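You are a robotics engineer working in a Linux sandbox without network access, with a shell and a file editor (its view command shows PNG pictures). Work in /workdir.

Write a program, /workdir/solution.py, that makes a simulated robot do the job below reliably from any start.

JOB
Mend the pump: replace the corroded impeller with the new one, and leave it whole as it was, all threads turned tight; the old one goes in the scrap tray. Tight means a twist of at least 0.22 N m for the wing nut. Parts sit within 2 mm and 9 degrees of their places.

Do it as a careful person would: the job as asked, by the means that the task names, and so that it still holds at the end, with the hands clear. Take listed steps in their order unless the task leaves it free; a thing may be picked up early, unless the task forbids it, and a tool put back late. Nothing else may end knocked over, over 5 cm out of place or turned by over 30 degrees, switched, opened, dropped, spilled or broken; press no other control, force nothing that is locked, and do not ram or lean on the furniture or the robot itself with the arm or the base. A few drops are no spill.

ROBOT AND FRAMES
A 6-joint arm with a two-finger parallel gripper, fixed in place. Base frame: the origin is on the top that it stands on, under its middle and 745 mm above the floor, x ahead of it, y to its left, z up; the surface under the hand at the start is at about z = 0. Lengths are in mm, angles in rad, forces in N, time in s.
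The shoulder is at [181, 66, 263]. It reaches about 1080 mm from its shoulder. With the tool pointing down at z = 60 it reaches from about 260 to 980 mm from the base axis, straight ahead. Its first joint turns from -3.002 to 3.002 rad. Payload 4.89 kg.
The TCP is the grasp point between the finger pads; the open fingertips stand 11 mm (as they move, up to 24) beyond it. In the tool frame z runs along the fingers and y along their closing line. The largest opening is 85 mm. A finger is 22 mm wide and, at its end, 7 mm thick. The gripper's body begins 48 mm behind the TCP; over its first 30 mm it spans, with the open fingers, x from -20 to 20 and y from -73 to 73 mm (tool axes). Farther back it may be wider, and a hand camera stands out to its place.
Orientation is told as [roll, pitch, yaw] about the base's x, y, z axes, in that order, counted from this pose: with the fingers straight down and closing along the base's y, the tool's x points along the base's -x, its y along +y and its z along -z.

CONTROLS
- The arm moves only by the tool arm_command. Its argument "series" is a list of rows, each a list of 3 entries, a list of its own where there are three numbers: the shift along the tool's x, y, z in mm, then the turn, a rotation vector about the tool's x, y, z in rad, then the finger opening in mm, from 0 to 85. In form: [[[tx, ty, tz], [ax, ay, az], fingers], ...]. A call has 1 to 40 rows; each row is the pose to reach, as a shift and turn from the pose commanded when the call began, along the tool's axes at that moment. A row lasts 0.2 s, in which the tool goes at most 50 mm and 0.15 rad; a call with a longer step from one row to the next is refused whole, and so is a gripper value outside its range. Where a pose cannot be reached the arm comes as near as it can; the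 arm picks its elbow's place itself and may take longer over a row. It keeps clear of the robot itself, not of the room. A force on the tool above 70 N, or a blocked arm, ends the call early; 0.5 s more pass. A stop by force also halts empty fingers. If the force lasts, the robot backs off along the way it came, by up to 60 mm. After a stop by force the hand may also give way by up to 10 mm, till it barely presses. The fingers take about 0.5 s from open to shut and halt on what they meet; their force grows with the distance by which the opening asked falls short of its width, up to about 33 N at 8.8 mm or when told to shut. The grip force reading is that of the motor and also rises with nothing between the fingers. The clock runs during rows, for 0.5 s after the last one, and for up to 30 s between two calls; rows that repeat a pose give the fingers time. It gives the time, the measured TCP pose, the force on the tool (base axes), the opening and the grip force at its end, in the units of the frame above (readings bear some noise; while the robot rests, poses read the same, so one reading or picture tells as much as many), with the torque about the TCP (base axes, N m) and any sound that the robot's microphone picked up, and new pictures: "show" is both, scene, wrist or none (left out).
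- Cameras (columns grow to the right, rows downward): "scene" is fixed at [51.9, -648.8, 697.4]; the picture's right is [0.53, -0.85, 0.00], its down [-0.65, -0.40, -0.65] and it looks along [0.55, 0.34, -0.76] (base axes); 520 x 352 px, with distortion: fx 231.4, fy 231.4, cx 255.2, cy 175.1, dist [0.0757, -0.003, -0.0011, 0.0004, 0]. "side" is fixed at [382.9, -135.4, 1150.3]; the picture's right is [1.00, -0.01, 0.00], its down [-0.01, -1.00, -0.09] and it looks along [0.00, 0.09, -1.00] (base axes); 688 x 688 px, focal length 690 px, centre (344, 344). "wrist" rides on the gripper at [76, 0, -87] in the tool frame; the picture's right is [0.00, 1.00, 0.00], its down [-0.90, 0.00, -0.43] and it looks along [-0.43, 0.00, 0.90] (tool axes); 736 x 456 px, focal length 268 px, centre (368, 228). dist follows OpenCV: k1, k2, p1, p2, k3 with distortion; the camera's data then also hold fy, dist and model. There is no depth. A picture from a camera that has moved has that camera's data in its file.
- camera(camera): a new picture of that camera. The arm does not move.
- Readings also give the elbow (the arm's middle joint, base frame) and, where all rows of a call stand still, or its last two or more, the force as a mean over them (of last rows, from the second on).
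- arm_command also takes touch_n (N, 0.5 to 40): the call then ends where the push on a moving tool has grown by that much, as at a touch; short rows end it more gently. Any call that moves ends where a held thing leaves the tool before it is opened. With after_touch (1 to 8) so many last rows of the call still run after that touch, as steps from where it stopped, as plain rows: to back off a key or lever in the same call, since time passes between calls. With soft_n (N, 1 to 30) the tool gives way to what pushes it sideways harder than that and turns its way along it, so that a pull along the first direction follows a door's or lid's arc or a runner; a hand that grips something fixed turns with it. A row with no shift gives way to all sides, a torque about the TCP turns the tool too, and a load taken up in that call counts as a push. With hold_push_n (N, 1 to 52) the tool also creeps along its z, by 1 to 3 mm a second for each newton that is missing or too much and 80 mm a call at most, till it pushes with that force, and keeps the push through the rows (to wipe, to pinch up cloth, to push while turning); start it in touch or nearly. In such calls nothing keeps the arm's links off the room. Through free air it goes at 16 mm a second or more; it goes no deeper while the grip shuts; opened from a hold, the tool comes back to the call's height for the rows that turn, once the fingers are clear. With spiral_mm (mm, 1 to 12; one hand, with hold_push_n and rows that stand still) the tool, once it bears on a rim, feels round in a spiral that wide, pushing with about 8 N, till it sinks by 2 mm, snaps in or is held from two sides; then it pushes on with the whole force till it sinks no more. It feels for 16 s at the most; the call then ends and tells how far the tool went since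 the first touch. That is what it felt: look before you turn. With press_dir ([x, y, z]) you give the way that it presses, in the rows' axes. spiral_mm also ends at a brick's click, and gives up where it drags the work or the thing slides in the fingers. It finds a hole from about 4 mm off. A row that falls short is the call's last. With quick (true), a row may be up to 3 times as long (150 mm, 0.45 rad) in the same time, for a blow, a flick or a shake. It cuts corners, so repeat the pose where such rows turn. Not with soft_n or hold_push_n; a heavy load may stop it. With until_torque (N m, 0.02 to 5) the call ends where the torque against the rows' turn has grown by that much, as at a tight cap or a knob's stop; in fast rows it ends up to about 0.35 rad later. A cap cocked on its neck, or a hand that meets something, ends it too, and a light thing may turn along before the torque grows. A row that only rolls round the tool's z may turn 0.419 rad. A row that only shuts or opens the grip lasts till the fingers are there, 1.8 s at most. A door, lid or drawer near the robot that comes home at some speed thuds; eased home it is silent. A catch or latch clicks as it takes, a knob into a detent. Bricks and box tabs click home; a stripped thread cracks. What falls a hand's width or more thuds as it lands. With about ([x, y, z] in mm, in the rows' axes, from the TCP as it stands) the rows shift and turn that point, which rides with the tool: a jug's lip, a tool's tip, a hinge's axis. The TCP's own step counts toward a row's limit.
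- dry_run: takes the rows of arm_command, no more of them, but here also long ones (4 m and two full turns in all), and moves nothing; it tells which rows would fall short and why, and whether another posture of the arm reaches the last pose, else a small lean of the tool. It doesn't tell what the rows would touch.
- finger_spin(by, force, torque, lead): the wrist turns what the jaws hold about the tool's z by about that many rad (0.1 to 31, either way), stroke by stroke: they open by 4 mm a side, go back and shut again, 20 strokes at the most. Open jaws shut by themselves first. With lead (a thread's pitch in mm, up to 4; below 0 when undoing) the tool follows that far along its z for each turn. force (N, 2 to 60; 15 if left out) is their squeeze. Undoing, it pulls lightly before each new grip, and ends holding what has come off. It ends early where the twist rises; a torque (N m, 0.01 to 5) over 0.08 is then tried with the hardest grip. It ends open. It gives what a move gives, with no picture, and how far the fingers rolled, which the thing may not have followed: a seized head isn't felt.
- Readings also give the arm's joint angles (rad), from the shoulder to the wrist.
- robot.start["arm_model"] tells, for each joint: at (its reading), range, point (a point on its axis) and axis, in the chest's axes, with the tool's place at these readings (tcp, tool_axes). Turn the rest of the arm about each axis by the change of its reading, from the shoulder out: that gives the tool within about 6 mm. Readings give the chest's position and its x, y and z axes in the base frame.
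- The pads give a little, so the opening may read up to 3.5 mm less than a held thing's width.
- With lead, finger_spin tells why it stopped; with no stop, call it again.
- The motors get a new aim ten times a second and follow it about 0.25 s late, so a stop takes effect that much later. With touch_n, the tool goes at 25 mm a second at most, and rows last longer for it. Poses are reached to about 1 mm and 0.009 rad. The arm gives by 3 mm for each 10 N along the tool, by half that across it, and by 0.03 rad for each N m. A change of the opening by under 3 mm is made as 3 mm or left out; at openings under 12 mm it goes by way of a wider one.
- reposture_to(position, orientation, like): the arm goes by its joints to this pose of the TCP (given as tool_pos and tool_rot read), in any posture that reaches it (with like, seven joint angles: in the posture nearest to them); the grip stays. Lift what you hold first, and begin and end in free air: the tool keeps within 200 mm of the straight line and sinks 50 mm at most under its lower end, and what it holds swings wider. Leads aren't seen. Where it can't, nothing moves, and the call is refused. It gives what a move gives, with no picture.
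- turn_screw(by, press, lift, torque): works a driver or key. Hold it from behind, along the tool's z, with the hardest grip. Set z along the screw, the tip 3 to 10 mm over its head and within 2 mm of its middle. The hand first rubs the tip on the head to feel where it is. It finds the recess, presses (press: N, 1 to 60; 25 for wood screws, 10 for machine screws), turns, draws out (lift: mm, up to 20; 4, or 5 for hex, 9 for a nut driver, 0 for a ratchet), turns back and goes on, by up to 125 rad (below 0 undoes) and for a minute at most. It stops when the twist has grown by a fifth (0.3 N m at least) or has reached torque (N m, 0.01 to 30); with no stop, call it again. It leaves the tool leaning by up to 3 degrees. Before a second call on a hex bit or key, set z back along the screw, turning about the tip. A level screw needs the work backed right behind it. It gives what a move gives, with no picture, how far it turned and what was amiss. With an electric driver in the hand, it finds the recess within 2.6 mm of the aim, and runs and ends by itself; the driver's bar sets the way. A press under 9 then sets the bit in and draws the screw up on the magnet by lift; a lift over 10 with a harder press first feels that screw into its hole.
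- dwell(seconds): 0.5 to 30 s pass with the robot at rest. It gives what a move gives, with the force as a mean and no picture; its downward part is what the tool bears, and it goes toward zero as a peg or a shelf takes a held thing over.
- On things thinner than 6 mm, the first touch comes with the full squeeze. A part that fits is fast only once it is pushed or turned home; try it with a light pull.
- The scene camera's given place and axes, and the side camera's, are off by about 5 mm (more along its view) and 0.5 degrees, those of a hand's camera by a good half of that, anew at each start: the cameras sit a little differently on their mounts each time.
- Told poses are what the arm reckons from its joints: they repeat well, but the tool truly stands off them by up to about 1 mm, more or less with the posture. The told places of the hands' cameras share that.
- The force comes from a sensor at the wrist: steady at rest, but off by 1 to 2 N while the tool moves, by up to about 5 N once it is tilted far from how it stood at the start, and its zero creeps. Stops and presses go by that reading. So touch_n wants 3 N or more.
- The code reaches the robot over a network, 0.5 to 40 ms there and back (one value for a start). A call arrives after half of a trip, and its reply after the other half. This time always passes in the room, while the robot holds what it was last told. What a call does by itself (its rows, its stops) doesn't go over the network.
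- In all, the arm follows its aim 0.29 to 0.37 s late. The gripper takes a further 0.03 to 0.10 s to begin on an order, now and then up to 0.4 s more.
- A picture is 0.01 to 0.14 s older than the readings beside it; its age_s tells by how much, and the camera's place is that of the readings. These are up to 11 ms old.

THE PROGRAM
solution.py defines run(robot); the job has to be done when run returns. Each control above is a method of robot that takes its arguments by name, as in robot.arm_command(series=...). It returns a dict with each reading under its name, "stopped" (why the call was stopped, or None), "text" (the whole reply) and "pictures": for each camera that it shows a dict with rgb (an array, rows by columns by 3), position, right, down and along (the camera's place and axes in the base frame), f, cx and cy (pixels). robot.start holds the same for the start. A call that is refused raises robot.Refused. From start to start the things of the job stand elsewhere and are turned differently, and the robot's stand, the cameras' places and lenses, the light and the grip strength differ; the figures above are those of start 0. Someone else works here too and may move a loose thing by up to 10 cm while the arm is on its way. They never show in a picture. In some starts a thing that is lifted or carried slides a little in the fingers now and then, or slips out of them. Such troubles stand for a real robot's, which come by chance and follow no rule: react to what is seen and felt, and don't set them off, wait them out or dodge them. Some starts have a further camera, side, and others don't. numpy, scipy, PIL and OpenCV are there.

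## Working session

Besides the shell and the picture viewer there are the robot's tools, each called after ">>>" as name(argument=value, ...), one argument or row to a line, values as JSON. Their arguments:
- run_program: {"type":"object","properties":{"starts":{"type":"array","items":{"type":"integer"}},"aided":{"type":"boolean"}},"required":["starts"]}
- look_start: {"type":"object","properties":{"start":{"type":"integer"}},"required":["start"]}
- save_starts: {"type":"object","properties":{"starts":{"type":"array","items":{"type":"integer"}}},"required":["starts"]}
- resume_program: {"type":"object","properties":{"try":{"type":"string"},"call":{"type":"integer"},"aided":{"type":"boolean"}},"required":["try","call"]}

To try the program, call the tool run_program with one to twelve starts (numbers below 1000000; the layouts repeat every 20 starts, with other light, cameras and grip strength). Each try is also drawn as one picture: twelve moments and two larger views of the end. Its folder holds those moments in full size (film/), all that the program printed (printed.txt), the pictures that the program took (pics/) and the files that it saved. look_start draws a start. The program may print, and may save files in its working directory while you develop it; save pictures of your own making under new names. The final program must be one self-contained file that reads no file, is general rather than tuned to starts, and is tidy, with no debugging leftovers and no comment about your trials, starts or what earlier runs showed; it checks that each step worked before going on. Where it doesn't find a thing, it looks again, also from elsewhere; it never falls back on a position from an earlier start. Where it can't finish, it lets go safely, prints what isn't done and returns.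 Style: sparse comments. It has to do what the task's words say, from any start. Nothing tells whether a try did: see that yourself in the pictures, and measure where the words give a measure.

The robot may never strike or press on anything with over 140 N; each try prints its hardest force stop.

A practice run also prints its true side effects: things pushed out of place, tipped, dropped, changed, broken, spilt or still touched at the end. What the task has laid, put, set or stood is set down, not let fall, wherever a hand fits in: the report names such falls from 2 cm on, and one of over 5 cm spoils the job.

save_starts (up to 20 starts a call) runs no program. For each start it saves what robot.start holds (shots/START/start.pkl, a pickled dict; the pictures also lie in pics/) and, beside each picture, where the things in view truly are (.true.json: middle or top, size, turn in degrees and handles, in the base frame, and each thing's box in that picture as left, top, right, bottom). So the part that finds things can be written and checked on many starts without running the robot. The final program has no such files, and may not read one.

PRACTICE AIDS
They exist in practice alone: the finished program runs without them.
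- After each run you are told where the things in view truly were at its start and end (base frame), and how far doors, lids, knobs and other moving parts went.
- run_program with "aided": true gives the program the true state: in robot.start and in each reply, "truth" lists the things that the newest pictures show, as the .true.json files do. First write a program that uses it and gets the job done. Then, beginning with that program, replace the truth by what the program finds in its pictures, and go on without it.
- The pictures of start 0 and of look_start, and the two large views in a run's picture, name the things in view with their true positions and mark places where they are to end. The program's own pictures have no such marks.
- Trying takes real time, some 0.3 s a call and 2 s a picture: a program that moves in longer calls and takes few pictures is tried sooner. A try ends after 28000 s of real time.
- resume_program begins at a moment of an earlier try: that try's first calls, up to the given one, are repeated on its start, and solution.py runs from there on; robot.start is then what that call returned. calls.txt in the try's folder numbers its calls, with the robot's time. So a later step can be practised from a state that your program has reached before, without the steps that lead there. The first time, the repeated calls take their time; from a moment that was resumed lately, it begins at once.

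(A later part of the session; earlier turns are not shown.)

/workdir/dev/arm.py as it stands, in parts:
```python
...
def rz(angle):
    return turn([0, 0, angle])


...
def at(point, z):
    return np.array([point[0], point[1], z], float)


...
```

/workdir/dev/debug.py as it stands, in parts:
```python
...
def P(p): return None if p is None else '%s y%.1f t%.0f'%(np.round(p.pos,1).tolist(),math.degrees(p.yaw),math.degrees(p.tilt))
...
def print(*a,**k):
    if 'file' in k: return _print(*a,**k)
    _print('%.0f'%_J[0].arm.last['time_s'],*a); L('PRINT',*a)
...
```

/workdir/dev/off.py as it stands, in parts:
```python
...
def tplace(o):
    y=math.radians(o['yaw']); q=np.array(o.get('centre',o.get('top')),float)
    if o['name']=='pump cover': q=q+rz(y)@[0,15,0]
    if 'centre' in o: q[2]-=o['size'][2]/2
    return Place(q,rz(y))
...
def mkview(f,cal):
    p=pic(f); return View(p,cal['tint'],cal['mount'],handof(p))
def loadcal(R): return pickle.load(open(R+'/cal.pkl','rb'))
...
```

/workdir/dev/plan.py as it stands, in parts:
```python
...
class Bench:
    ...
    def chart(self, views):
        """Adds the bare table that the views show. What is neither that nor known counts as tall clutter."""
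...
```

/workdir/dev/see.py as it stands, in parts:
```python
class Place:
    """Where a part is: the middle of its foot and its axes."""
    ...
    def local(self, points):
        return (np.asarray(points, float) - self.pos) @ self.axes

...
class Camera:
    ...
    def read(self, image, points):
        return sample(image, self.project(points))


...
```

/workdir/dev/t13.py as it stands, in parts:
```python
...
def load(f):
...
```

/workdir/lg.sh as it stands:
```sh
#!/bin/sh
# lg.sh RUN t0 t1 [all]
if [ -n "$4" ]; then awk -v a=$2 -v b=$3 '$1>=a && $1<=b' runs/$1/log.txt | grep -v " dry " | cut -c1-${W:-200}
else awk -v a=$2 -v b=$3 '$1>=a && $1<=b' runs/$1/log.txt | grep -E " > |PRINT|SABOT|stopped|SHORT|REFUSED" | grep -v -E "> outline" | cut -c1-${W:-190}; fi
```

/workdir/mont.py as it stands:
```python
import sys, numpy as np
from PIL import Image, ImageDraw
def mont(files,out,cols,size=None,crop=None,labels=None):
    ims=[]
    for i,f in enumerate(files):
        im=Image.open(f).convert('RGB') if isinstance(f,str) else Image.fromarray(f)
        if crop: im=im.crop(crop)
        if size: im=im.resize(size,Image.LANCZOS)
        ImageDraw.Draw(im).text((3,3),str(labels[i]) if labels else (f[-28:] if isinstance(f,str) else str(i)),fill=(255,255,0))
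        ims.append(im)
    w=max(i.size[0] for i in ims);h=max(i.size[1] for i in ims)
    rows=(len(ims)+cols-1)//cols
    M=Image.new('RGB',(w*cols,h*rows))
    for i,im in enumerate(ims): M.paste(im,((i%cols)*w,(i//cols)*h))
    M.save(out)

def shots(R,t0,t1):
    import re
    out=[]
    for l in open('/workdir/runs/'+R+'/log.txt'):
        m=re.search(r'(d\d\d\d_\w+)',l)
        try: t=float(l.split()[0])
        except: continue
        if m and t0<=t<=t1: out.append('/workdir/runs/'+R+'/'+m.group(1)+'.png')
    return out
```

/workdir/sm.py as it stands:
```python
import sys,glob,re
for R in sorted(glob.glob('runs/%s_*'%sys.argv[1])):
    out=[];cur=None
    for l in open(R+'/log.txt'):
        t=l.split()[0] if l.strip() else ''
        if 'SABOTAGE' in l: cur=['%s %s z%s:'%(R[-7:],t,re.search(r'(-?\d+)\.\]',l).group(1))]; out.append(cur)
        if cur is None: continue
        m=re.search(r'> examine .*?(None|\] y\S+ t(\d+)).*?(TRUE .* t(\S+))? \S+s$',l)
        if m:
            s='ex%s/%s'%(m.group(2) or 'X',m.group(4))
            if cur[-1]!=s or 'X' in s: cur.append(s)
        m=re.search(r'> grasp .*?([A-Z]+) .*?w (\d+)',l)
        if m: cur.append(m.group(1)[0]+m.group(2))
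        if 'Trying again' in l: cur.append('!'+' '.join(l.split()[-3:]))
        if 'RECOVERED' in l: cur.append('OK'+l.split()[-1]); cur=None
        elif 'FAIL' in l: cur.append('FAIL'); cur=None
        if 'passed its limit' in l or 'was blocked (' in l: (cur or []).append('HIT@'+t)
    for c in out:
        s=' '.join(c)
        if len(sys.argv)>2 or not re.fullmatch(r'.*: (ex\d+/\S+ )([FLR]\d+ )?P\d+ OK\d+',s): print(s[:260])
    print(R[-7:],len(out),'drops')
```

>>> run_program(
  starts=[3,5,6,9,12,13,15,16,17,18,1,7],
  aided=true,
)

```text
start 3: the program ran to its end; ended at 1346 s after 2151 calls; force stops 2, the hardest at 89 N; side effects: none; picture: runs/032_start3/film.png
truly, at the start (base frame, mm): new impeller middle [410.0, -390.0, 13.0], turned -150.0 degrees; pump cover middle [245.0, -320.0, 176.0], turned -45.0 degrees; wing nut middle [208.0, -262.0, 171.0], turned -45.0 degrees; wing nut middle [304.0, -358.0, 171.0], turned -45.0 degrees; corroded impeller middle [256.0, -310.0, 165.0], turned -45.0 degrees; scrap tray inside top [559.0, -467.0, 4.0], turned -45.0 degrees; pump leaflet middle [280.0, 164.0, 133.0], turned -39.0 degrees
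truly, at the end (base frame, mm): new impeller middle [410.0, -390.0, 13.0], turned -150.0 degrees; pump cover middle [246.0, -320.0, 176.0], turned -44.0 degrees; wing nut middle [208.0, -262.0, 171.0], turned -44.0 degrees; wing nut middle [163.0, -238.0, 11.0], turned -122.0 degrees; corroded impeller middle [256.0, -310.0, 165.0], turned -45.0 degrees; scrap tray inside top [559.0, -467.0, 4.0], turned -45.0 degrees
359 Trying again: the first wing nut wasn't where it had been seen
635 Trying again: the first wing nut wasn't where it had been seen
646 Trying again: the first wing nut wasn't where it had been seen
919 Trying again: the first wing nut slipped out
954 Trying again: the first wing nut lay out of the fingers' reach
1011 Trying again: the first wing nut lay out of the fingers' reach
1069 Trying again: the first wing nut lay out of the fingers' reach
1130 Trying again: the first wing nut lay out of the fingers' reach
1190 Trying again: the first wing nut lay out of the fingers' reach
1248 Trying again: the first wing nut lay out of the fingers' reach
1304 Trying again: the first wing nut lay out of the fingers' reach
1304 FAIL nut 7 the first wing nut lay out of the fingers' reach
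1304 END nut 7

start 5: the program ran to its end; ended at 1013 s after 399 calls; force stops 1, the hardest at 111 N; side effects: none; picture: runs/032_start5/film.png
truly, at the start (base frame, mm): new impeller middle [675.0, -307.0, 13.0], turned -150.0 degrees; pump cover middle [422.0, -356.0, 176.0], turned -45.0 degrees; wing nut middle [385.0, -297.0, 171.0], turned -45.0 degrees; wing nut middle [481.0, -393.0, 171.0], turned -45.0 degrees; corroded impeller middle [433.0, -345.0, 165.0], turned -45.0 degrees; scrap tray inside top [643.0, -502.0, 4.0], turned 25.0 degrees
truly, at the end (base frame, mm): new impeller middle [675.0, -307.0, 13.0], turned -150.0 degrees; pump cover middle [422.0, -356.0, 176.0], turned -45.0 degrees; wing nut middle [385.0, -297.0, 171.0], turned -45.0 degrees; wing nut middle [489.0, -578.0, 11.0], turned -64.0 degrees; corroded impeller middle [433.0, -345.0, 165.0], turned -45.0 degrees; scrap tray inside top [643.0, -502.0, 4.0], turned 25.0 degrees; scrap tray middle [643.0, -502.0, 14.0], turned 25.0 degrees
153 Trying again: the first wing nut slipped out
588 Trying again: the first wing nut wasn't where it had been seen
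760 Trying again: the way was blocked
988 END nut 9

start 6: the program ran to its end; ended at 1043 s after 416 calls; force stops 0; side effects: none; picture: runs/032_start6/film.png
truly, at the start (base frame, mm): new impeller middle [463.0, -218.0, 13.0], turned -132.0 degrees; pump cover middle [281.0, -214.0, 176.0], turned -45.0 degrees; wing nut middle [243.0, -156.0, 171.0], turned -45.0 degrees; wing nut middle [339.0, -252.0, 171.0], turned -45.0 degrees; corroded impeller middle [291.0, -204.0, 165.0], turned -45.0 degrees; scrap tray inside top [537.0, -354.0, 4.0], turned 106.0 degrees
truly, at the end (base frame, mm): new impeller middle [465.0, -217.0, 13.0], turned -132.0 degrees; pump cover middle [281.0, -214.0, 176.0], turned -45.0 degrees; wing nut middle [243.0, -156.0, 171.0], turned -45.0 degrees; wing nut middle [580.0, -127.0, 11.0], turned -29.0 degrees; corroded impeller middle [291.0, -204.0, 165.0], turned -45.0 degrees; scrap tray inside top [537.0, -354.0, 4.0], turned 106.0 degrees; scrap tray middle [537.0, -354.0, 14.0], turned 106.0 degrees
259 Trying again: the first wing nut wasn't where it had been seen
344 Trying again: the first wing nut wasn't where it had been seen
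380 Trying again: the first wing nut wasn't where it had been seen
459 Trying again: the first wing nut wasn't where it had been seen
600 Trying again: the first wing nut wasn't where it had been seen
687 Trying again: the first wing nut wasn't where it had been seen
944 Trying again: the first wing nut wasn't where it had been seen
1019 END nut 5

start 9: the program ran to its end; ended at 1098 s after 630 calls; force stops 2, the hardest at 106 N; side effects: none; picture: runs/032_start9/film.png
truly, at the start (base frame, mm): new impeller middle [481.0, -398.0, 13.0], turned 55.0 degrees; pump cover middle [316.0, -320.0, 176.0], turned -45.0 degrees; wing nut middle [279.0, -262.0, 171.0], turned -45.0 degrees; wing nut middle [375.0, -358.0, 171.0], turned -45.0 degrees; corroded impeller middle [327.0, -310.0, 165.0], turned -45.0 degrees; scrap tray inside top [629.0, -467.0, 4.0], turned -45.0 degrees; scrap tray middle [629.0, -467.0, 14.0], turned -45.0 degrees
truly, at the end (base frame, mm): new impeller middle [481.0, -398.0, 13.0], turned 55.0 degrees; pump cover middle [316.0, -320.0, 176.0], turned -45.0 degrees; wing nut middle [427.0, -534.0, 11.0], turned 112.0 degrees; wing nut middle [375.0, -358.0, 171.0], turned -45.0 degrees; corroded impeller middle [327.0, -310.0, 165.0], turned -45.0 degrees; scrap tray inside top [629.0, -467.0, 4.0], turned -45.0 degrees; scrap tray middle [629.0, -467.0, 14.0], turned -45.0 degrees
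316 Trying again: the second wing nut wasn't where it had been seen
368 Trying again: the second wing nut wasn't where it had been seen
443 Trying again: the second wing nut wasn't where it had been seen
465 Trying again: the way was blocked
742 Trying again: the way was blocked
1074 END nut 5

start 12: the program ran to its end; ended at 944 s after 1652 calls; force stops 0; side effects: none; picture: runs/032_start12/film.png
truly, at the start (base frame, mm): new impeller middle [450.0, -135.0, 13.0], turned -66.0 degrees; pump cover middle [281.0, -144.0, 176.0], turned -45.0 degrees; wing nut middle [243.0, -85.0, 171.0], turned -45.0 degrees; wing nut middle [339.0, -181.0, 171.0], turned -45.0 degrees; corroded impeller middle [291.0, -133.0, 165.0], turned -45.0 degrees; scrap tray inside top [542.0, -285.0, 4.0], turned 168.0 degrees
truly, at the end (base frame, mm): new impeller middle [450.0, -135.0, 13.0], turned -66.0 degrees; pump cover middle [281.0, -144.0, 176.0], turned -45.0 degrees; wing nut middle [243.0, -85.0, 171.0], turned -45.0 degrees; wing nut middle [412.0, -142.0, 9.0], turned -93.0 degrees; corroded impeller middle [291.0, -133.0, 165.0], turned -45.0 degrees; scrap tray inside top [542.0, -285.0, 4.0], turned 168.0 degrees
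923 FAIL nut 2 the first wing nut wasn't found
923 END nut 2

start 13: the program ran to its end; ended at 1115 s after 591 calls; force stops 0; side effects: none; picture: runs/032_start13/film.png
truly, at the start (base frame, mm): new impeller middle [190.0, -701.0, 13.0], turned -157.0 degrees; pump cover middle [197.0, -500.0, 176.0], turned -90.0 degrees; wing nut middle [212.0, -432.0, 171.0], turned -90.0 degrees; wing nut middle [212.0, -568.0, 171.0], turned -90.0 degrees; corroded impeller middle [212.0, -500.0, 165.0], turned -90.0 degrees; scrap tray inside top [351.0, -610.0, 4.0], turned -95.0 degrees
truly, at the end (base frame, mm): new impeller middle [190.0, -701.0, 13.0], turned -157.0 degrees; pump cover middle [197.0, -500.0, 176.0], turned -90.0 degrees; wing nut middle [212.0, -432.0, 171.0], turned -90.0 degrees; wing nut middle [312.0, -768.0, 11.0], turned -81.0 degrees; corroded impeller middle [212.0, -500.0, 165.0], turned -90.0 degrees; scrap tray inside top [351.0, -610.0, 4.0], turned -95.0 degrees; scrap tray middle [351.0, -610.0, 14.0], turned -95.0 degrees
554 Trying again: the first wing nut slipped out
946 Trying again: the fingers hold something other than the first wing nut
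1010 Trying again: the fingers hold something other than the first wing nut
1092 END nut 7

start 15: the program ran to its end; ended at 981 s after 381 calls; force stops 0; side effects: none; picture: runs/032_start15/film.png
truly, at the start (base frame, mm): new impeller middle [126.0, -619.0, 13.0], turned -114.0 degrees; pump cover middle [197.0, -500.0, 176.0], turned -90.0 degrees; wing nut middle [212.0, -432.0, 171.0], turned -90.0 degrees; wing nut middle [212.0, -568.0, 171.0], turned -90.0 degrees; corroded impeller middle [212.0, -500.0, 165.0], turned -90.0 degrees; scrap tray inside top [274.0, -667.0, 4.0], turned 7.0 degrees
truly, at the end (base frame, mm): new impeller middle [126.0, -619.0, 13.0], turned -114.0 degrees; pump cover middle [197.0, -500.0, 176.0], turned -90.0 degrees; wing nut middle [284.0, -284.0, 11.0], turned 107.0 degrees; wing nut middle [212.0, -568.0, 171.0], turned -90.0 degrees; corroded impeller middle [212.0, -500.0, 165.0], turned -90.0 degrees; scrap tray inside top [274.0, -667.0, 4.0], turned 6.0 degrees; pump leaflet middle [574.0, -96.0, 133.0], turned -94.0 degrees
378 Trying again: the fingers hold something other than the second wing nut
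532 Trying again: the second wing nut wasn't where it had been seen
606 Trying again: the second wing nut wasn't where it had been seen
686 Trying again: the second wing nut wasn't where it had been seen
701 Trying again: the second wing nut wasn't where it had been seen
710 Trying again: the second wing nut wasn't where it had been seen
958 END nut 4

start 16: the program ran to its end; ended at 989 s after 381 calls; force stops 1, the hardest at 70 N; side effects: none; picture: runs/032_start16/film.png
truly, at the start (base frame, mm): new impeller middle [166.0, -649.0, 13.0], turned -151.0 degrees; pump cover middle [147.0, -450.0, 176.0], turned -90.0 degrees; wing nut middle [162.0, -382.0, 171.0], turned -90.0 degrees; wing nut middle [162.0, -518.0, 171.0], turned -90.0 degrees; corroded impeller middle [162.0, -450.0, 165.0], turned -90.0 degrees; scrap tray inside top [265.0, -775.0, 4.0], turned -90.0 degrees
truly, at the end (base frame, mm): new impeller middle [166.0, -649.0, 13.0], turned -151.0 degrees; pump cover middle [147.0, -450.0, 176.0], turned -90.0 degrees; wing nut middle [162.0, -382.0, 171.0], turned -88.0 degrees; wing nut middle [346.0, -607.0, 11.0], turned -77.0 degrees; corroded impeller middle [162.0, -450.0, 165.0], turned -90.0 degrees; scrap tray inside top [264.0, -777.0, 4.0], turned -91.0 degrees; scrap tray middle [264.0, -777.0, 14.0], turned -91.0 degrees
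674 Trying again: the first wing nut wasn't where it had been seen
964 END nut 9

start 17: the program ran to its end; ended at 1161 s after 570 calls; force stops 0; side effects: none; picture: runs/032_start17/film.png
truly, at the start (base frame, mm): new impeller middle [553.0, -243.0, 13.0], turned 91.0 degrees; pump cover middle [281.0, -285.0, 176.0], turned -45.0 degrees; wing nut middle [243.0, -226.0, 171.0], turned -45.0 degrees; wing nut middle [339.0, -322.0, 171.0], turned -45.0 degrees; corroded impeller middle [291.0, -274.0, 165.0], turned -45.0 degrees; scrap tray inside top [594.0, -431.0, 4.0], turned -45.0 degrees
truly, at the end (base frame, mm): new impeller middle [553.0, -243.0, 13.0], turned 91.0 degrees; pump cover middle [280.0, -285.0, 176.0], turned -45.0 degrees; wing nut middle [281.0, -345.0, 24.0], turned -177.0 degrees; wing nut middle [339.0, -322.0, 171.0], turned -45.0 degrees; corroded impeller middle [291.0, -274.0, 165.0], turned -45.0 degrees; scrap tray inside top [594.0, -431.0, 4.0], turned -45.0 degrees; pump leaflet middle [247.0, 163.0, 133.0], turned -37.0 degrees
292 Trying again: the second wing nut wasn't where it had been seen
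1040 Trying again: the way was blocked
1054 Trying again: the way was blocked
1066 Trying again: the way was blocked
1078 Trying again: the way was blocked
1091 Trying again: the way was blocked
1105 Trying again: the way was blocked
1120 Trying again: the way was blocked
1138 Trying again: the second wing nut wasn't where it had been seen
1138 FAIL nut 3 the second wing nut wasn't where it had been seen
1138 END nut 3

start 18: the program ran to its end; ended at 1137 s after 454 calls; force stops 1, the hardest at 79 N; side effects: none; picture: runs/032_start18/film.png
truly, at the start (base frame, mm): new impeller middle [495.0, -326.0, 13.0], turned -173.0 degrees; pump cover middle [351.0, -214.0, 176.0], turned -45.0 degrees; wing nut middle [314.0, -156.0, 171.0], turned -45.0 degrees; wing nut middle [410.0, -252.0, 171.0], turned -45.0 degrees; corroded impeller middle [362.0, -204.0, 165.0], turned -45.0 degrees; scrap tray inside top [665.0, -361.0, 4.0], turned -45.0 degrees
truly, at the end (base frame, mm): new impeller middle [495.0, -326.0, 13.0], turned -173.0 degrees; pump cover middle [352.0, -214.0, 176.0], turned -45.0 degrees; wing nut middle [314.0, -156.0, 171.0], turned -46.0 degrees; wing nut middle [530.0, -508.0, 11.0], turned 122.0 degrees; corroded impeller middle [362.0, -204.0, 165.0], turned -45.0 degrees; scrap tray inside top [665.0, -361.0, 4.0], turned -45.0 degrees; scrap tray middle [665.0, -361.0, 14.0], turned -45.0 degrees
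792 Trying again: the way was blocked
1029 Trying again: the first wing nut wasn't where it had been seen
1115 END nut 10

start 1: the program ran to its end; ended at 982 s after 376 calls; force stops 0; side effects: none; picture: runs/032_start1/film.png
truly, at the start (base frame, mm): new impeller middle [460.0, -323.0, 13.0], turned 34.0 degrees; pump cover middle [316.0, -179.0, 176.0], turned -45.0 degrees; wing nut middle [279.0, -120.0, 171.0], turned -45.0 degrees; wing nut middle [375.0, -216.0, 171.0], turned -45.0 degrees; corroded impeller middle [327.0, -168.0, 165.0], turned -45.0 degrees; scrap tray inside top [629.0, -325.0, 4.0], turned -45.0 degrees; scrap tray middle [629.0, -325.0, 14.0], turned -45.0 degrees
truly, at the end (base frame, mm): new impeller middle [460.0, -323.0, 13.0], turned 34.0 degrees; pump cover middle [316.0, -179.0, 176.0], turned -45.0 degrees; wing nut middle [279.0, -120.0, 171.0], turned -42.0 degrees; wing nut middle [551.0, -85.0, 11.0], turned -25.0 degrees; corroded impeller middle [327.0, -168.0, 165.0], turned -45.0 degrees; scrap tray inside top [629.0, -325.0, 4.0], turned -45.0 degrees; scrap tray middle [629.0, -325.0, 14.0], turned -45.0 degrees
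273 Trying again: the first wing nut wasn't where it had been seen
520 Trying again: the first wing nut wasn't where it had been seen
536 Trying again: the first wing nut slipped out
960 END nut 7

start 7: the program ran to its end; ended at 1009 s after 388 calls; force stops 0; side effects: none; picture: runs/032_start7/film.png
truly, at the start (base frame, mm): new impeller middle [505.0, -475.0, 13.0], turned -40.0 degrees; pump cover middle [351.0, -356.0, 176.0], turned -45.0 degrees; wing nut middle [314.0, -297.0, 171.0], turned -45.0 degrees; wing nut middle [410.0, -393.0, 171.0], turned -45.0 degrees; corroded impeller middle [362.0, -345.0, 165.0], turned -45.0 degrees; scrap tray inside top [665.0, -502.0, 4.0], turned -45.0 degrees
truly, at the end (base frame, mm): new impeller middle [505.0, -475.0, 13.0], turned -40.0 degrees; pump cover middle [351.0, -356.0, 176.0], turned -45.0 degrees; wing nut middle [599.0, -301.0, 11.0], turned 138.0 degrees; wing nut middle [410.0, -393.0, 171.0], turned -45.0 degrees; corroded impeller middle [362.0, -345.0, 165.0], turned -45.0 degrees; scrap tray inside top [665.0, -502.0, 4.0], turned -45.0 degrees; scrap tray middle [665.0, -502.0, 14.0], turned -45.0 degrees
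936 Trying again: the second wing nut wasn't where it had been seen
986 END nut 7
```

```bash
cd /workdir; for s in 3 5 9 16 18; do echo == $s; grep -v " dry " runs/032_start$s/log.txt | grep -B2 -E "passed its limit|force on the tool (rose|went|exceeded)|was blocked \(" | cut -c1-215; done; echo == 17; W=215 ./lg.sh 032_start17 1020 1056 all | grep -v match | tail -7
```

```text
== 3
 412.6 #146   > spots first wing nut [[351.0, -530.0, 0.0], [491.0, -266.0, 0.0], [387.0, -558.0, 0.0]] 0.1s
 412.6 #148 run/_loop 18  [304.1, -357.9, 221.9] [-0.0, 0.0, -1.22] w 4.0 F [-0.63, 0.35, 0.47] Tz 0.0    
 417.0 #151 _loop/_aimed 10  [276.4, -300.2, 235.3] [0.0, 0.04, -0.93] w 4.0 F [-1.0, 0.6, 4.6] Tz 0.01 stopped in row 10: the force on the tool passed its limit at 71 N (the   
--
 913.7 #391 fetch/lift 4  [129.7, -306.7, 74.3] [0.22, -0.0, 0.0] w 10.4 F [0.1, 0.8, -0.1] Tz 0.0    
 915.1 #391   > spots first wing nut [[335.0, -538.0, 0.0], [379.0, -550.0, 0.0], [487.0, -246.0, 0.0]] 0.1s
 915.1 #393 park/set_down 24  [180.1, -366.9, 173.3] [0.03, 0.05, -0.39] w 10.4 F [-4.0, 2.7, 0.9] Tz 0.08 stopped in row 11: the force on the tool passed its limit at 89 N (the   
== 5
 752.6 #289 fetch/lift 7  [522.0, -315.7, 98.4] [0.0, -0.54, -2.81] w 33.1 F [-2.9, -1.0, -0.3] Tz 0.01    
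 754.7 #289   > spots first wing nut [[488.0, -578.0, 0.0], [732.0, -390.0, 0.0], [528.0, -602.0, 0.0]] 0.1s
 754.7 #291 park/set_down 39  [509.4, -390.2, 183.6] [-0.01, 0.05, -1.79] w 33.1 F [2.1, 3.6, 1.2] Tz -0.11 stopped in row 18: the force on the tool passed its limit at 111 N (th   
== 9
 452.2 #163 search/look_round 20  [414.5, -44.1, 330.1] [0.0, 0.0, 1.27] w 85.2 F [-0.31, -0.5, -0.09] Tz 0.01    d051_look_round
 456.9 #163   > candidates second wing nut [[403.0, -82.0, 9.0], [255.0, 70.0, 9.0], [327.0, -70.0, 9.0]] 2.5s
 456.9 #165 _look_closely/look_closely 20  [481.8, -47.8, 98.0] [0.05, 0.0, -0.52] w 85.2 F [-0.2, -0.6, -0.2] Tz 0.01 stopped in row 20: the force on the tool passed its limit at 70 N (the   d052_look_closely
--
 736.4 #307 _look_closely/look_closely 9  [345.1, 80.0, 91.6] [0.06, -0.01, -0.55] w 85.2 F [-7.4, -30.0, 22.1] Tz -0.67    
 738.9 #308 _look_closely/look_closely 2 {'touch_n': 8} [345.0, 80.1, 91.5] [0.06, -0.01, -0.55] w 85.2 F [-7.8, -29.6, 22.1] Tz -0.64    d089_look_closely
 739.9 #310 _look_closely/look_closely 9  [345.9, 84.3, 96.2] [0.1, -0.03, -0.57] w 85.7 F [-7.2, -5.0, 6.0] Tz 0.24 stopped in row 5: the force on the tool passed its limit at 106 N (the   
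== 16
 864.5 #326   > spots first wing nut [[346.0, -606.0, 0.0], [374.0, -562.0, 0.0], [394.0, -606.0, 0.0]] 0.2s
 864.5 #328 run/_loop 19  [161.5, -518.2, 222.9] [0.0, 0.0, -0.72] w 3.9 F [-0.97, 0.43, -0.08] Tz -0.02    
 869.1 #331 _loop/_aimed 34  [174.5, -354.4, 195.5] [-0.01, -0.32, 2.9] w 3.9 F [1.9, 3.0, 3.1] Tz 0.0 stopped in row 34: the force on the tool passed its limit at 70 N (the   
== 18
 786.0 #312 fetch/lift 5  [259.8, -251.6, 47.6] [0.0, -0.26, 0.22] w 14.0 F [1.9, 0.3, 0.7] Tz 0.0    
 787.6 #312   > spots first wing nut [[483.0, -471.0, 0.0], [403.0, -439.0, 0.0], [603.0, -179.0, 0.0]] 0.2s
 787.6 #314 park/set_down 28  [288.7, -280.3, 132.0] [0.0, -0.02, 0.05] w 14.0 F [0.4, -0.7, 0.8] Tz -0.02 stopped in row 11: the force on the tool passed its limit at 79 N (the   
== 17
1039.0 #448 fetch/take 1  [237.1, 60.9, 326.3] [0.01, 1.04, -0.73] w 28.1 F [1.7, 0.4, -0.4] Tz 0.18    
1039.9 #448 PRINT Trying again: the way was blocked
1039.9 #467 fetch/take 16  [235.3, 60.6, 131.0] [-0.0, 1.05, -0.74] w 28.1 F [1.3, 0.1, 0.9] Tz 0.13    
1052.2 #468 fetch/take 8 {'touch_n': 8} [235.0, 60.1, 126.8] [0.01, 1.04, -0.74] w 28.1 F [1.1, 0.1, 0.3] Tz 0.11 stopped in row 3: the force on the tool changed by as much as was aske   d111_take
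1053.4 #469 fetch/take 1  [235.8, 60.7, 156.9] [-0.01, 1.04, -0.74] w 28.1 F [1.4, -0.1, 0.6] Tz 0.11    
1054.4 #469 PRINT Trying again: the way was blocked
1054.4 #483 fetch/take 5  [236.5, 60.9, 127.0] [0.0, 1.05, -0.74] w 28.1 F [1.4, 0.2, 1.6] Tz 0.16    
```

```bash
cd /workdir/dev; python3 - <<'E'
exec(open('off.py').read())
for s in range(20):
    T={}
    for f in glob.glob('/workdir/shots/%d/pics/*.true.json'%s)+glob.glob('/workdir/shots/%d/pics/*.true.json'%(s+20)):
        d=json.load(open(f)); d=d if isinstance(d,list) else d.get('things',d)
        for o in d: T[o['name']]=o
    c=T['pump cover']; P=Place(at(tplace(c).pos,0),rz(math.radians(c['yaw'])))
    print(s,[(n[:12],P.local(o.get('centre',o.get('top')))[:2].round().tolist(),o['size'],round(o['yaw']-c['yaw'])) for n,o in T.items() if not any(k in n for k in ('nut','impeller','cover','tray'))])
R='/workdir/runs/032_start9'; cal=loadcal(R); ims=[]
for f in sorted(glob.glob(R+'/d00[123]*png')):
    v=mkview(f,cal); ims+=[v.picture['rgb'],(np.dstack([v.wood]*3)*255).astype(np.uint8)]
ims=ims[::2]+ims[1::2]
mont(ims+[np.ascontiguousarray(np.rot90(np.array(Image.open(R+'/chart.png')))),glob.glob(R+'/d052*png')[0],glob.glob(R+'/d089*png')[0]],'/workdir/v/a.png',3,(490,304))
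E
```

```text
0 []
1 []
2 []
3 [('pump leaflet', [-317.0, 352.0], [420.0, 193.0, 265.0], 6)]
4 []
5 []
6 []
7 []
8 []
9 []
10 []
11 [('pump leaflet', [-344.0, 273.0], [420.0, 193.0, 265.0], -7)]
12 []
13 []
14 []
15 []
16 []
17 []
18 [('pump leaflet', [-296.0, 341.0], [420.0, 193.0, 265.0], -9)]
19 [('pump leaflet', [-383.0, 362.0], [420.0, 193.0, 265.0], 2)]
```

View /workdir/v/a.png

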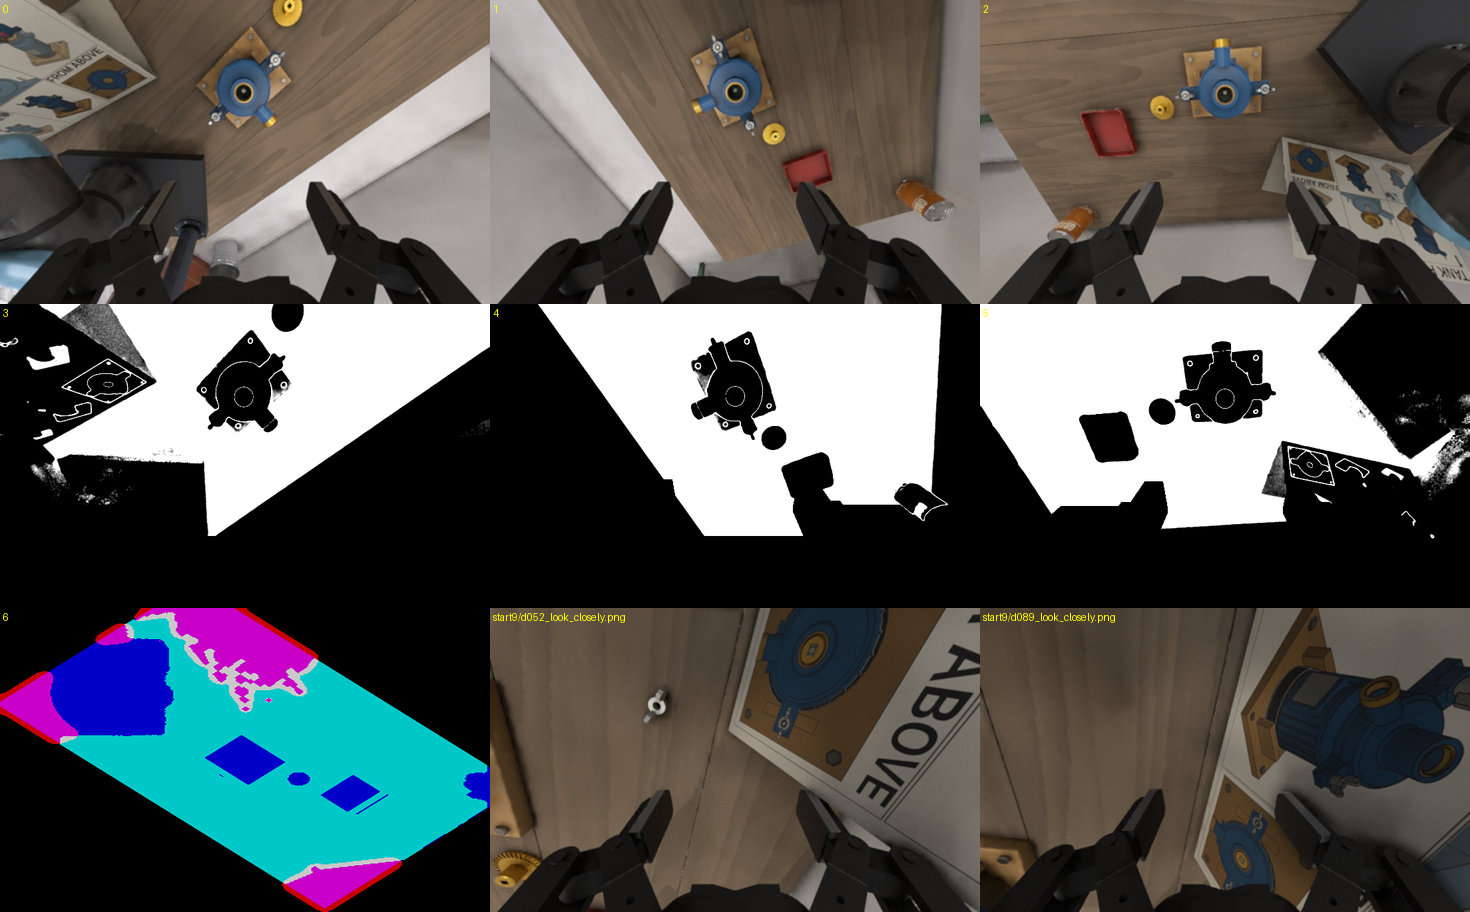

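```bash
cd /workdir; python3 sm.py 032 | cut -c1-200; awk '$1>=950 && $1<=1012' runs/032_start3/log.txt | grep " dry " | sed 's/.*dry [^ ]* //' | cut -c1-75 | sed 's/short by.*//' | sort | uniq -c | sort -rn | head -8;  ./lg.sh 032_start12 250 520 | grep -v match | cut -c1-150 | head -14
```

```text
_start1 181.8 z87: ex179/180 F15 !had been seen ex0/0 P4 OK144
_start1 406.5 z210: ex113/115 R29 !had been seen F33 !nut slipped out ex0/0 P4 OK177
_start1 6 drops
start12 287.6 z201: exX/0 exX/0 exX/0 exX/0 exX/0 exX/0 exX/0 exX/0 exX/0 exX/129 exX/0 exX/129 exX/0 exX/0 exX/0 exX/0 exX/0 exX/129 FAIL
start12 2 drops
start13 486.2 z200: ex90/90 F33 !nut slipped out ex86/90 F33 P4 OK151
start13 865.1 z222: ex178/180 R20 !first wing nut ex178/180 R15 !first wing nut ex90/90 F33 P4 OK218
start13 5 drops
start15 290.8 z127: ex90/90 R33 !second wing nut exX/0 ex90/90 R30 F33 !had been seen ex88/90 F33 !had been seen F33 F33 F33 !had been seen F33 !had been seen !had been seen ex89/90 F33 P4 OK501
start15 4 drops
start16 568.6 z211: ex42/43 R26 !had been seen ex88/90 F33 P4 OK184
start16 8 drops
start17 189.5 z211: ex0/0 R32 !had been seen P4 OK111
start17 424.7 z246: exX/115 exX/115 exX/0 exX/115 exX/115 exX/115 exX/115 exX/0 exX/115 exX/0 exX/0 exX/0 exX/0 exX/0 exX/0 exX/0 exX/0 ex94/0 !way was blocked !way was blocked !way was blocked !way w
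start17 3 drops
start18 481.8 z73: exX/0 ex0/0 P4 OK70
start18 724.8 z210: ex0/0 F15 HIT@787.6 !way was blocked P4 OK89
start18 896.8 z140: ex112/115 R17 F33 !had been seen ex89/90 F33 P4 OK214
start18 10 drops
_start3 183.5 z146: ex178/180 R32 F15 F15 !had been seen ex0/0 P4 OK224
_start3 544.7 z175: ex178/180 F15 !had been seen !had been seen ex0/0 P4 OK148
_start3 837.0 z210: ex128/115 R34 HIT@915.1 !nut slipped out ex0/0 !the fingers' reach ex0/0 !the fingers' reach ex0/0 !the fingers' reach ex0/0 !the fingers' reach ex0/0 !the fingers' reach ex0/0 !th
_start3 6 drops
_start5 504.3 z183: ex89/90 F33 !had been seen ex90/90 F33 P4 OK161
_start5 679.0 z210: ex0/0 R33 HIT@754.7 !way was blocked P4 OK103
_start5 8 drops
_start6 174.7 z148: ex111/115 R28 !had been seen ex91/90 F33 !had been seen F33 !had been seen P4 OK213
_start6 403.6 z61: ex0/0 P4 !had been seen ex0/0 P4 OK105
_start6 524.8 z201: ex0/0 !had been seen exX/0 ex0/0 !had been seen ex0/0 F33 P4 OK247
_start6 865.4 z56: ex114/115 F33 !had been seen ex89/90 F33 P4 OK146
_start6 4 drops
_start7 397.7 z208: ex89/90 R30 F33 P4 OK149
_start7 824.0 z179: ex179/180 F15 !had been seen ex0/0 P4 OK157
_start7 7 drops
_start9 249.2 z99: ex0/0 P4 !had been seen ex0/0 !had been seen ex0/0 F15 !had been seen HIT@456.9 !way was blocked ex0/0 P4 OK258
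_start9 525.9 z101: exX/0 ex0/0 R6 P4 OK111
_start9 4 drops
     36 row 8, 9, 10, 11, 12, 13 (row 8: the arm would meet the robot's body; short
     28 row 9, 10, 11, 12 (row 9: the arm would meet the robot's body; 
     24 row 10, 11, 12, 13, 14, 15 (row 10: the arm would meet the robot's body; sh
     22 row 9, 10, 11, 12, 13, 14 (row 9: the arm would meet the robot's body; shor
     22 row 7, 8, 9, 10, 11, 12 (row 7: the arm would meet the robot's body; short 
     22 row 10, 11, 12 (row 10: the arm would meet the robot's body; 
     16 row 4, 5, 6, 7, 8, 9, 10, 11, 12, 13, 14, 15, 16, 17, 18 (row 4: the arm wo
     16 row 11, 12, 13, 14 (row 11: the arm would meet the robot's body; 
 251.8 #148   > spots first wing nut [[360.0, -361.0, 0.0], [380.0, -405.0, 0.0], [316.0, -373.0, 0.0]] 0.2s
 260.3 #151 park/set_down 18 {'touch_n': 3} [365.1, -373.6, 27.8] [0.01, 0.78, -1.16] w 33.6 F [-2.1, 0.1, -0.7] Tz -0.24 stopped in row 13: the force
 273.6 #155   > refit first wing nut [359.8, -361.3, 0.0] y23.4 t0 TRUE [360.0, -361.0, 11.0] y23.0 t0 0.1s
 276.5 #156   > refit first wing nut [360.5, -361.4, 0.0] y23.2 t0 TRUE [360.0, -361.0, 11.0] y23.0 t0 0.1s
 278.7 #157   > refit first wing nut [360.4, -361.4, 0.0] y23.1 t0 TRUE [360.0, -361.0, 11.0] y23.0 t0 0.1s
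 278.7 #157   > grasp first wing nut PLAIN  w 4 yaw -2.74 lean [0. 0. 0.]
 281.4 #159   > hold first wing nut in hand [ 0.3 -0.  35.4] 0.0s
 282.7 #160 PRINT RECOVERED 1 in 90
 282.7 #160   > spots first wing nut [[360.0, -361.0, 0.0], [596.0, -109.0, 0.0], [576.0, -57.0, 0.0]] 0.2s
 287.6 #163 SABOTAGE first wing nut at [ 404. -163.  201.] 1 17
 310.0 #175   > candidates first wing nut [[180.0, 303.0, 9.0], [224.0, 255.0, 9.0], [64.0, 203.0, 9.0]] 2.7s
 332.1 #322   > examine first wing nut None TRUE [243.0, -85.0, 171.0] y-45.0 t0 3.8s
 357.2 #370   > examine first wing nut None TRUE [243.0, -85.0, 171.0] y-45.0 t0 6.7s
 404.9 #890   > candidates first wing nut [[224.0, 255.0, 9.0], [184.0, 299.0, 9.0], [64.0, 203.0, 9.0]] 2.0s
```

```bash
cd /workdir; for x in "13 935 947" "13 1000 1011" "15 368 379"; do set -- $x; W=170 ./lg.sh 032_start$1 $2 $3 all | grep -v -E "match|outline"| tail -9; echo; done
```

```text
 935.8 #521 take/close_on 3  [252.1, -741.9, 31.5] [-0.0, 0.0, -1.86] w 13.5 F [-0.38, -0.67, 0.44] Tz 0.01    
 937.2 #521   > hold first wing nut in hand [ 0.1 -0.1  9.4] 0.0s
 937.2 #522 fetch/lift 7 {'touch_n': 12} [252.2, -741.7, 56.4] [-0.0, 0.0, -1.86] w 13.5 F [-0.3, 0.0, -0.9] Tz -0.02    
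 939.3 #523 fetch/lift 3  [252.2, -741.7, 56.4] [-0.0, 0.0, -1.86] w 13.5 F [-0.3, 0.04, -0.69] Tz -0.02    
 940.6 #524 fetch/lift 6  [252.1, -741.7, 32.3] [-0.0, 0.0, -1.86] w 13.5 F [-0.6, -0.5, -0.1] Tz 0.0    
 942.5 #525 lift/release 3  [252.1, -741.7, 32.2] [-0.0, 0.0, -1.86] w 31.5 F [-0.48, -0.5, 0.04] Tz 0.0    
 944.0 #526 fetch/lift 5  [252.5, -741.6, 81.5] [-0.0, 0.0, -1.86] w 13.5 F [-0.5, -0.6, -0.6] Tz -0.03    
 945.7 #526 PRINT Trying again: the fingers hold something other than the first wing nut
 945.7 #528 search/look_round 20  [213.3, -731.1, 329.9] [0.0, -0.0, 2.89] w 85.2 F [0.12, -0.34, 0.44] Tz -0.03    d103_look_round

1000.2 #544 take/close_on 3  [251.7, -740.9, 31.2] [0.0, 0.0, -1.54] w 14.7 F [-0.16, -0.2, 0.4] Tz -0.02    
1001.7 #544   > hold first wing nut in hand [ 0.2 -0.1  9.1] 0.0s
1001.7 #545 fetch/lift 7 {'touch_n': 12} [251.8, -740.7, 56.6] [0.0, 0.0, -1.54] w 14.7 F [-0.8, -0.6, -0.7] Tz -0.02    
1003.8 #546 fetch/lift 3  [251.8, -740.7, 56.5] [0.0, 0.0, -1.54] w 14.7 F [-0.78, -0.56, -0.63] Tz -0.02    
1005.1 #547 fetch/lift 6  [251.7, -740.8, 32.6] [0.0, 0.0, -1.54] w 14.7 F [-0.2, -0.1, 0.3] Tz 0.01    
1007.0 #548 lift/release 3  [251.7, -740.8, 32.5] [0.0, 0.0, -1.54] w 32.4 F [0.03, -0.24, 0.5] Tz 0.01    
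1008.5 #549 fetch/lift 5  [251.7, -740.6, 81.3] [0.0, 0.0, -1.54] w 14.7 F [-0.5, -0.3, -0.2] Tz -0.03    
1010.1 #549 PRINT Trying again: the fingers hold something other than the first wing nut
1010.1 #551 search/look_round 20  [212.9, -730.5, 330.3] [0.0, -0.0, 2.89] w 85.2 F [-0.17, -0.24, 0.13] Tz -0.03  thud  d112_look_round

 368.9 #124   > hold second wing nut in hand [ 4.7  2.4 15.8] 0.0s
 368.9 #125 fetch/lift 7 {'touch_n': 12} [302.3, -649.4, 52.9] [0.0, -0.0, 0.03] w 32.4 F [0.2, 0.7, -0.8] Tz 0.01    
 371.0 #126 fetch/lift 3  [302.3, -649.4, 52.8] [0.0, -0.0, 0.03] w 32.4 F [0.04, 0.54, -0.94] Tz 0.0    
 372.3 #127 fetch/lift 6  [302.4, -649.5, 28.8] [0.0, -0.0, 0.03] w 32.4 F [0.1, 0.1, 0.4] Tz 0.0    
 374.3 #128 lift/release 3  [302.5, -649.4, 28.7] [0.0, -0.0, 0.03] w 50.8 F [-0.12, 0.16, 0.22] Tz -0.01    
 375.8 #129 fetch/lift 5  [302.1, -649.3, 77.3] [0.0, -0.0, 0.03] w 32.8 F [-0.1, 0.7, -0.1] Tz -0.02    
 377.5 #129 PRINT Trying again: the fingers hold something other than the second wing nut
 377.5 #131 search/look_round 19  [331.5, -628.7, 330.6] [0.0, 0.0, 0.49] w 85.2 F [-0.43, 0.38, -0.31] Tz -0.01  thud  d034_look_round
```

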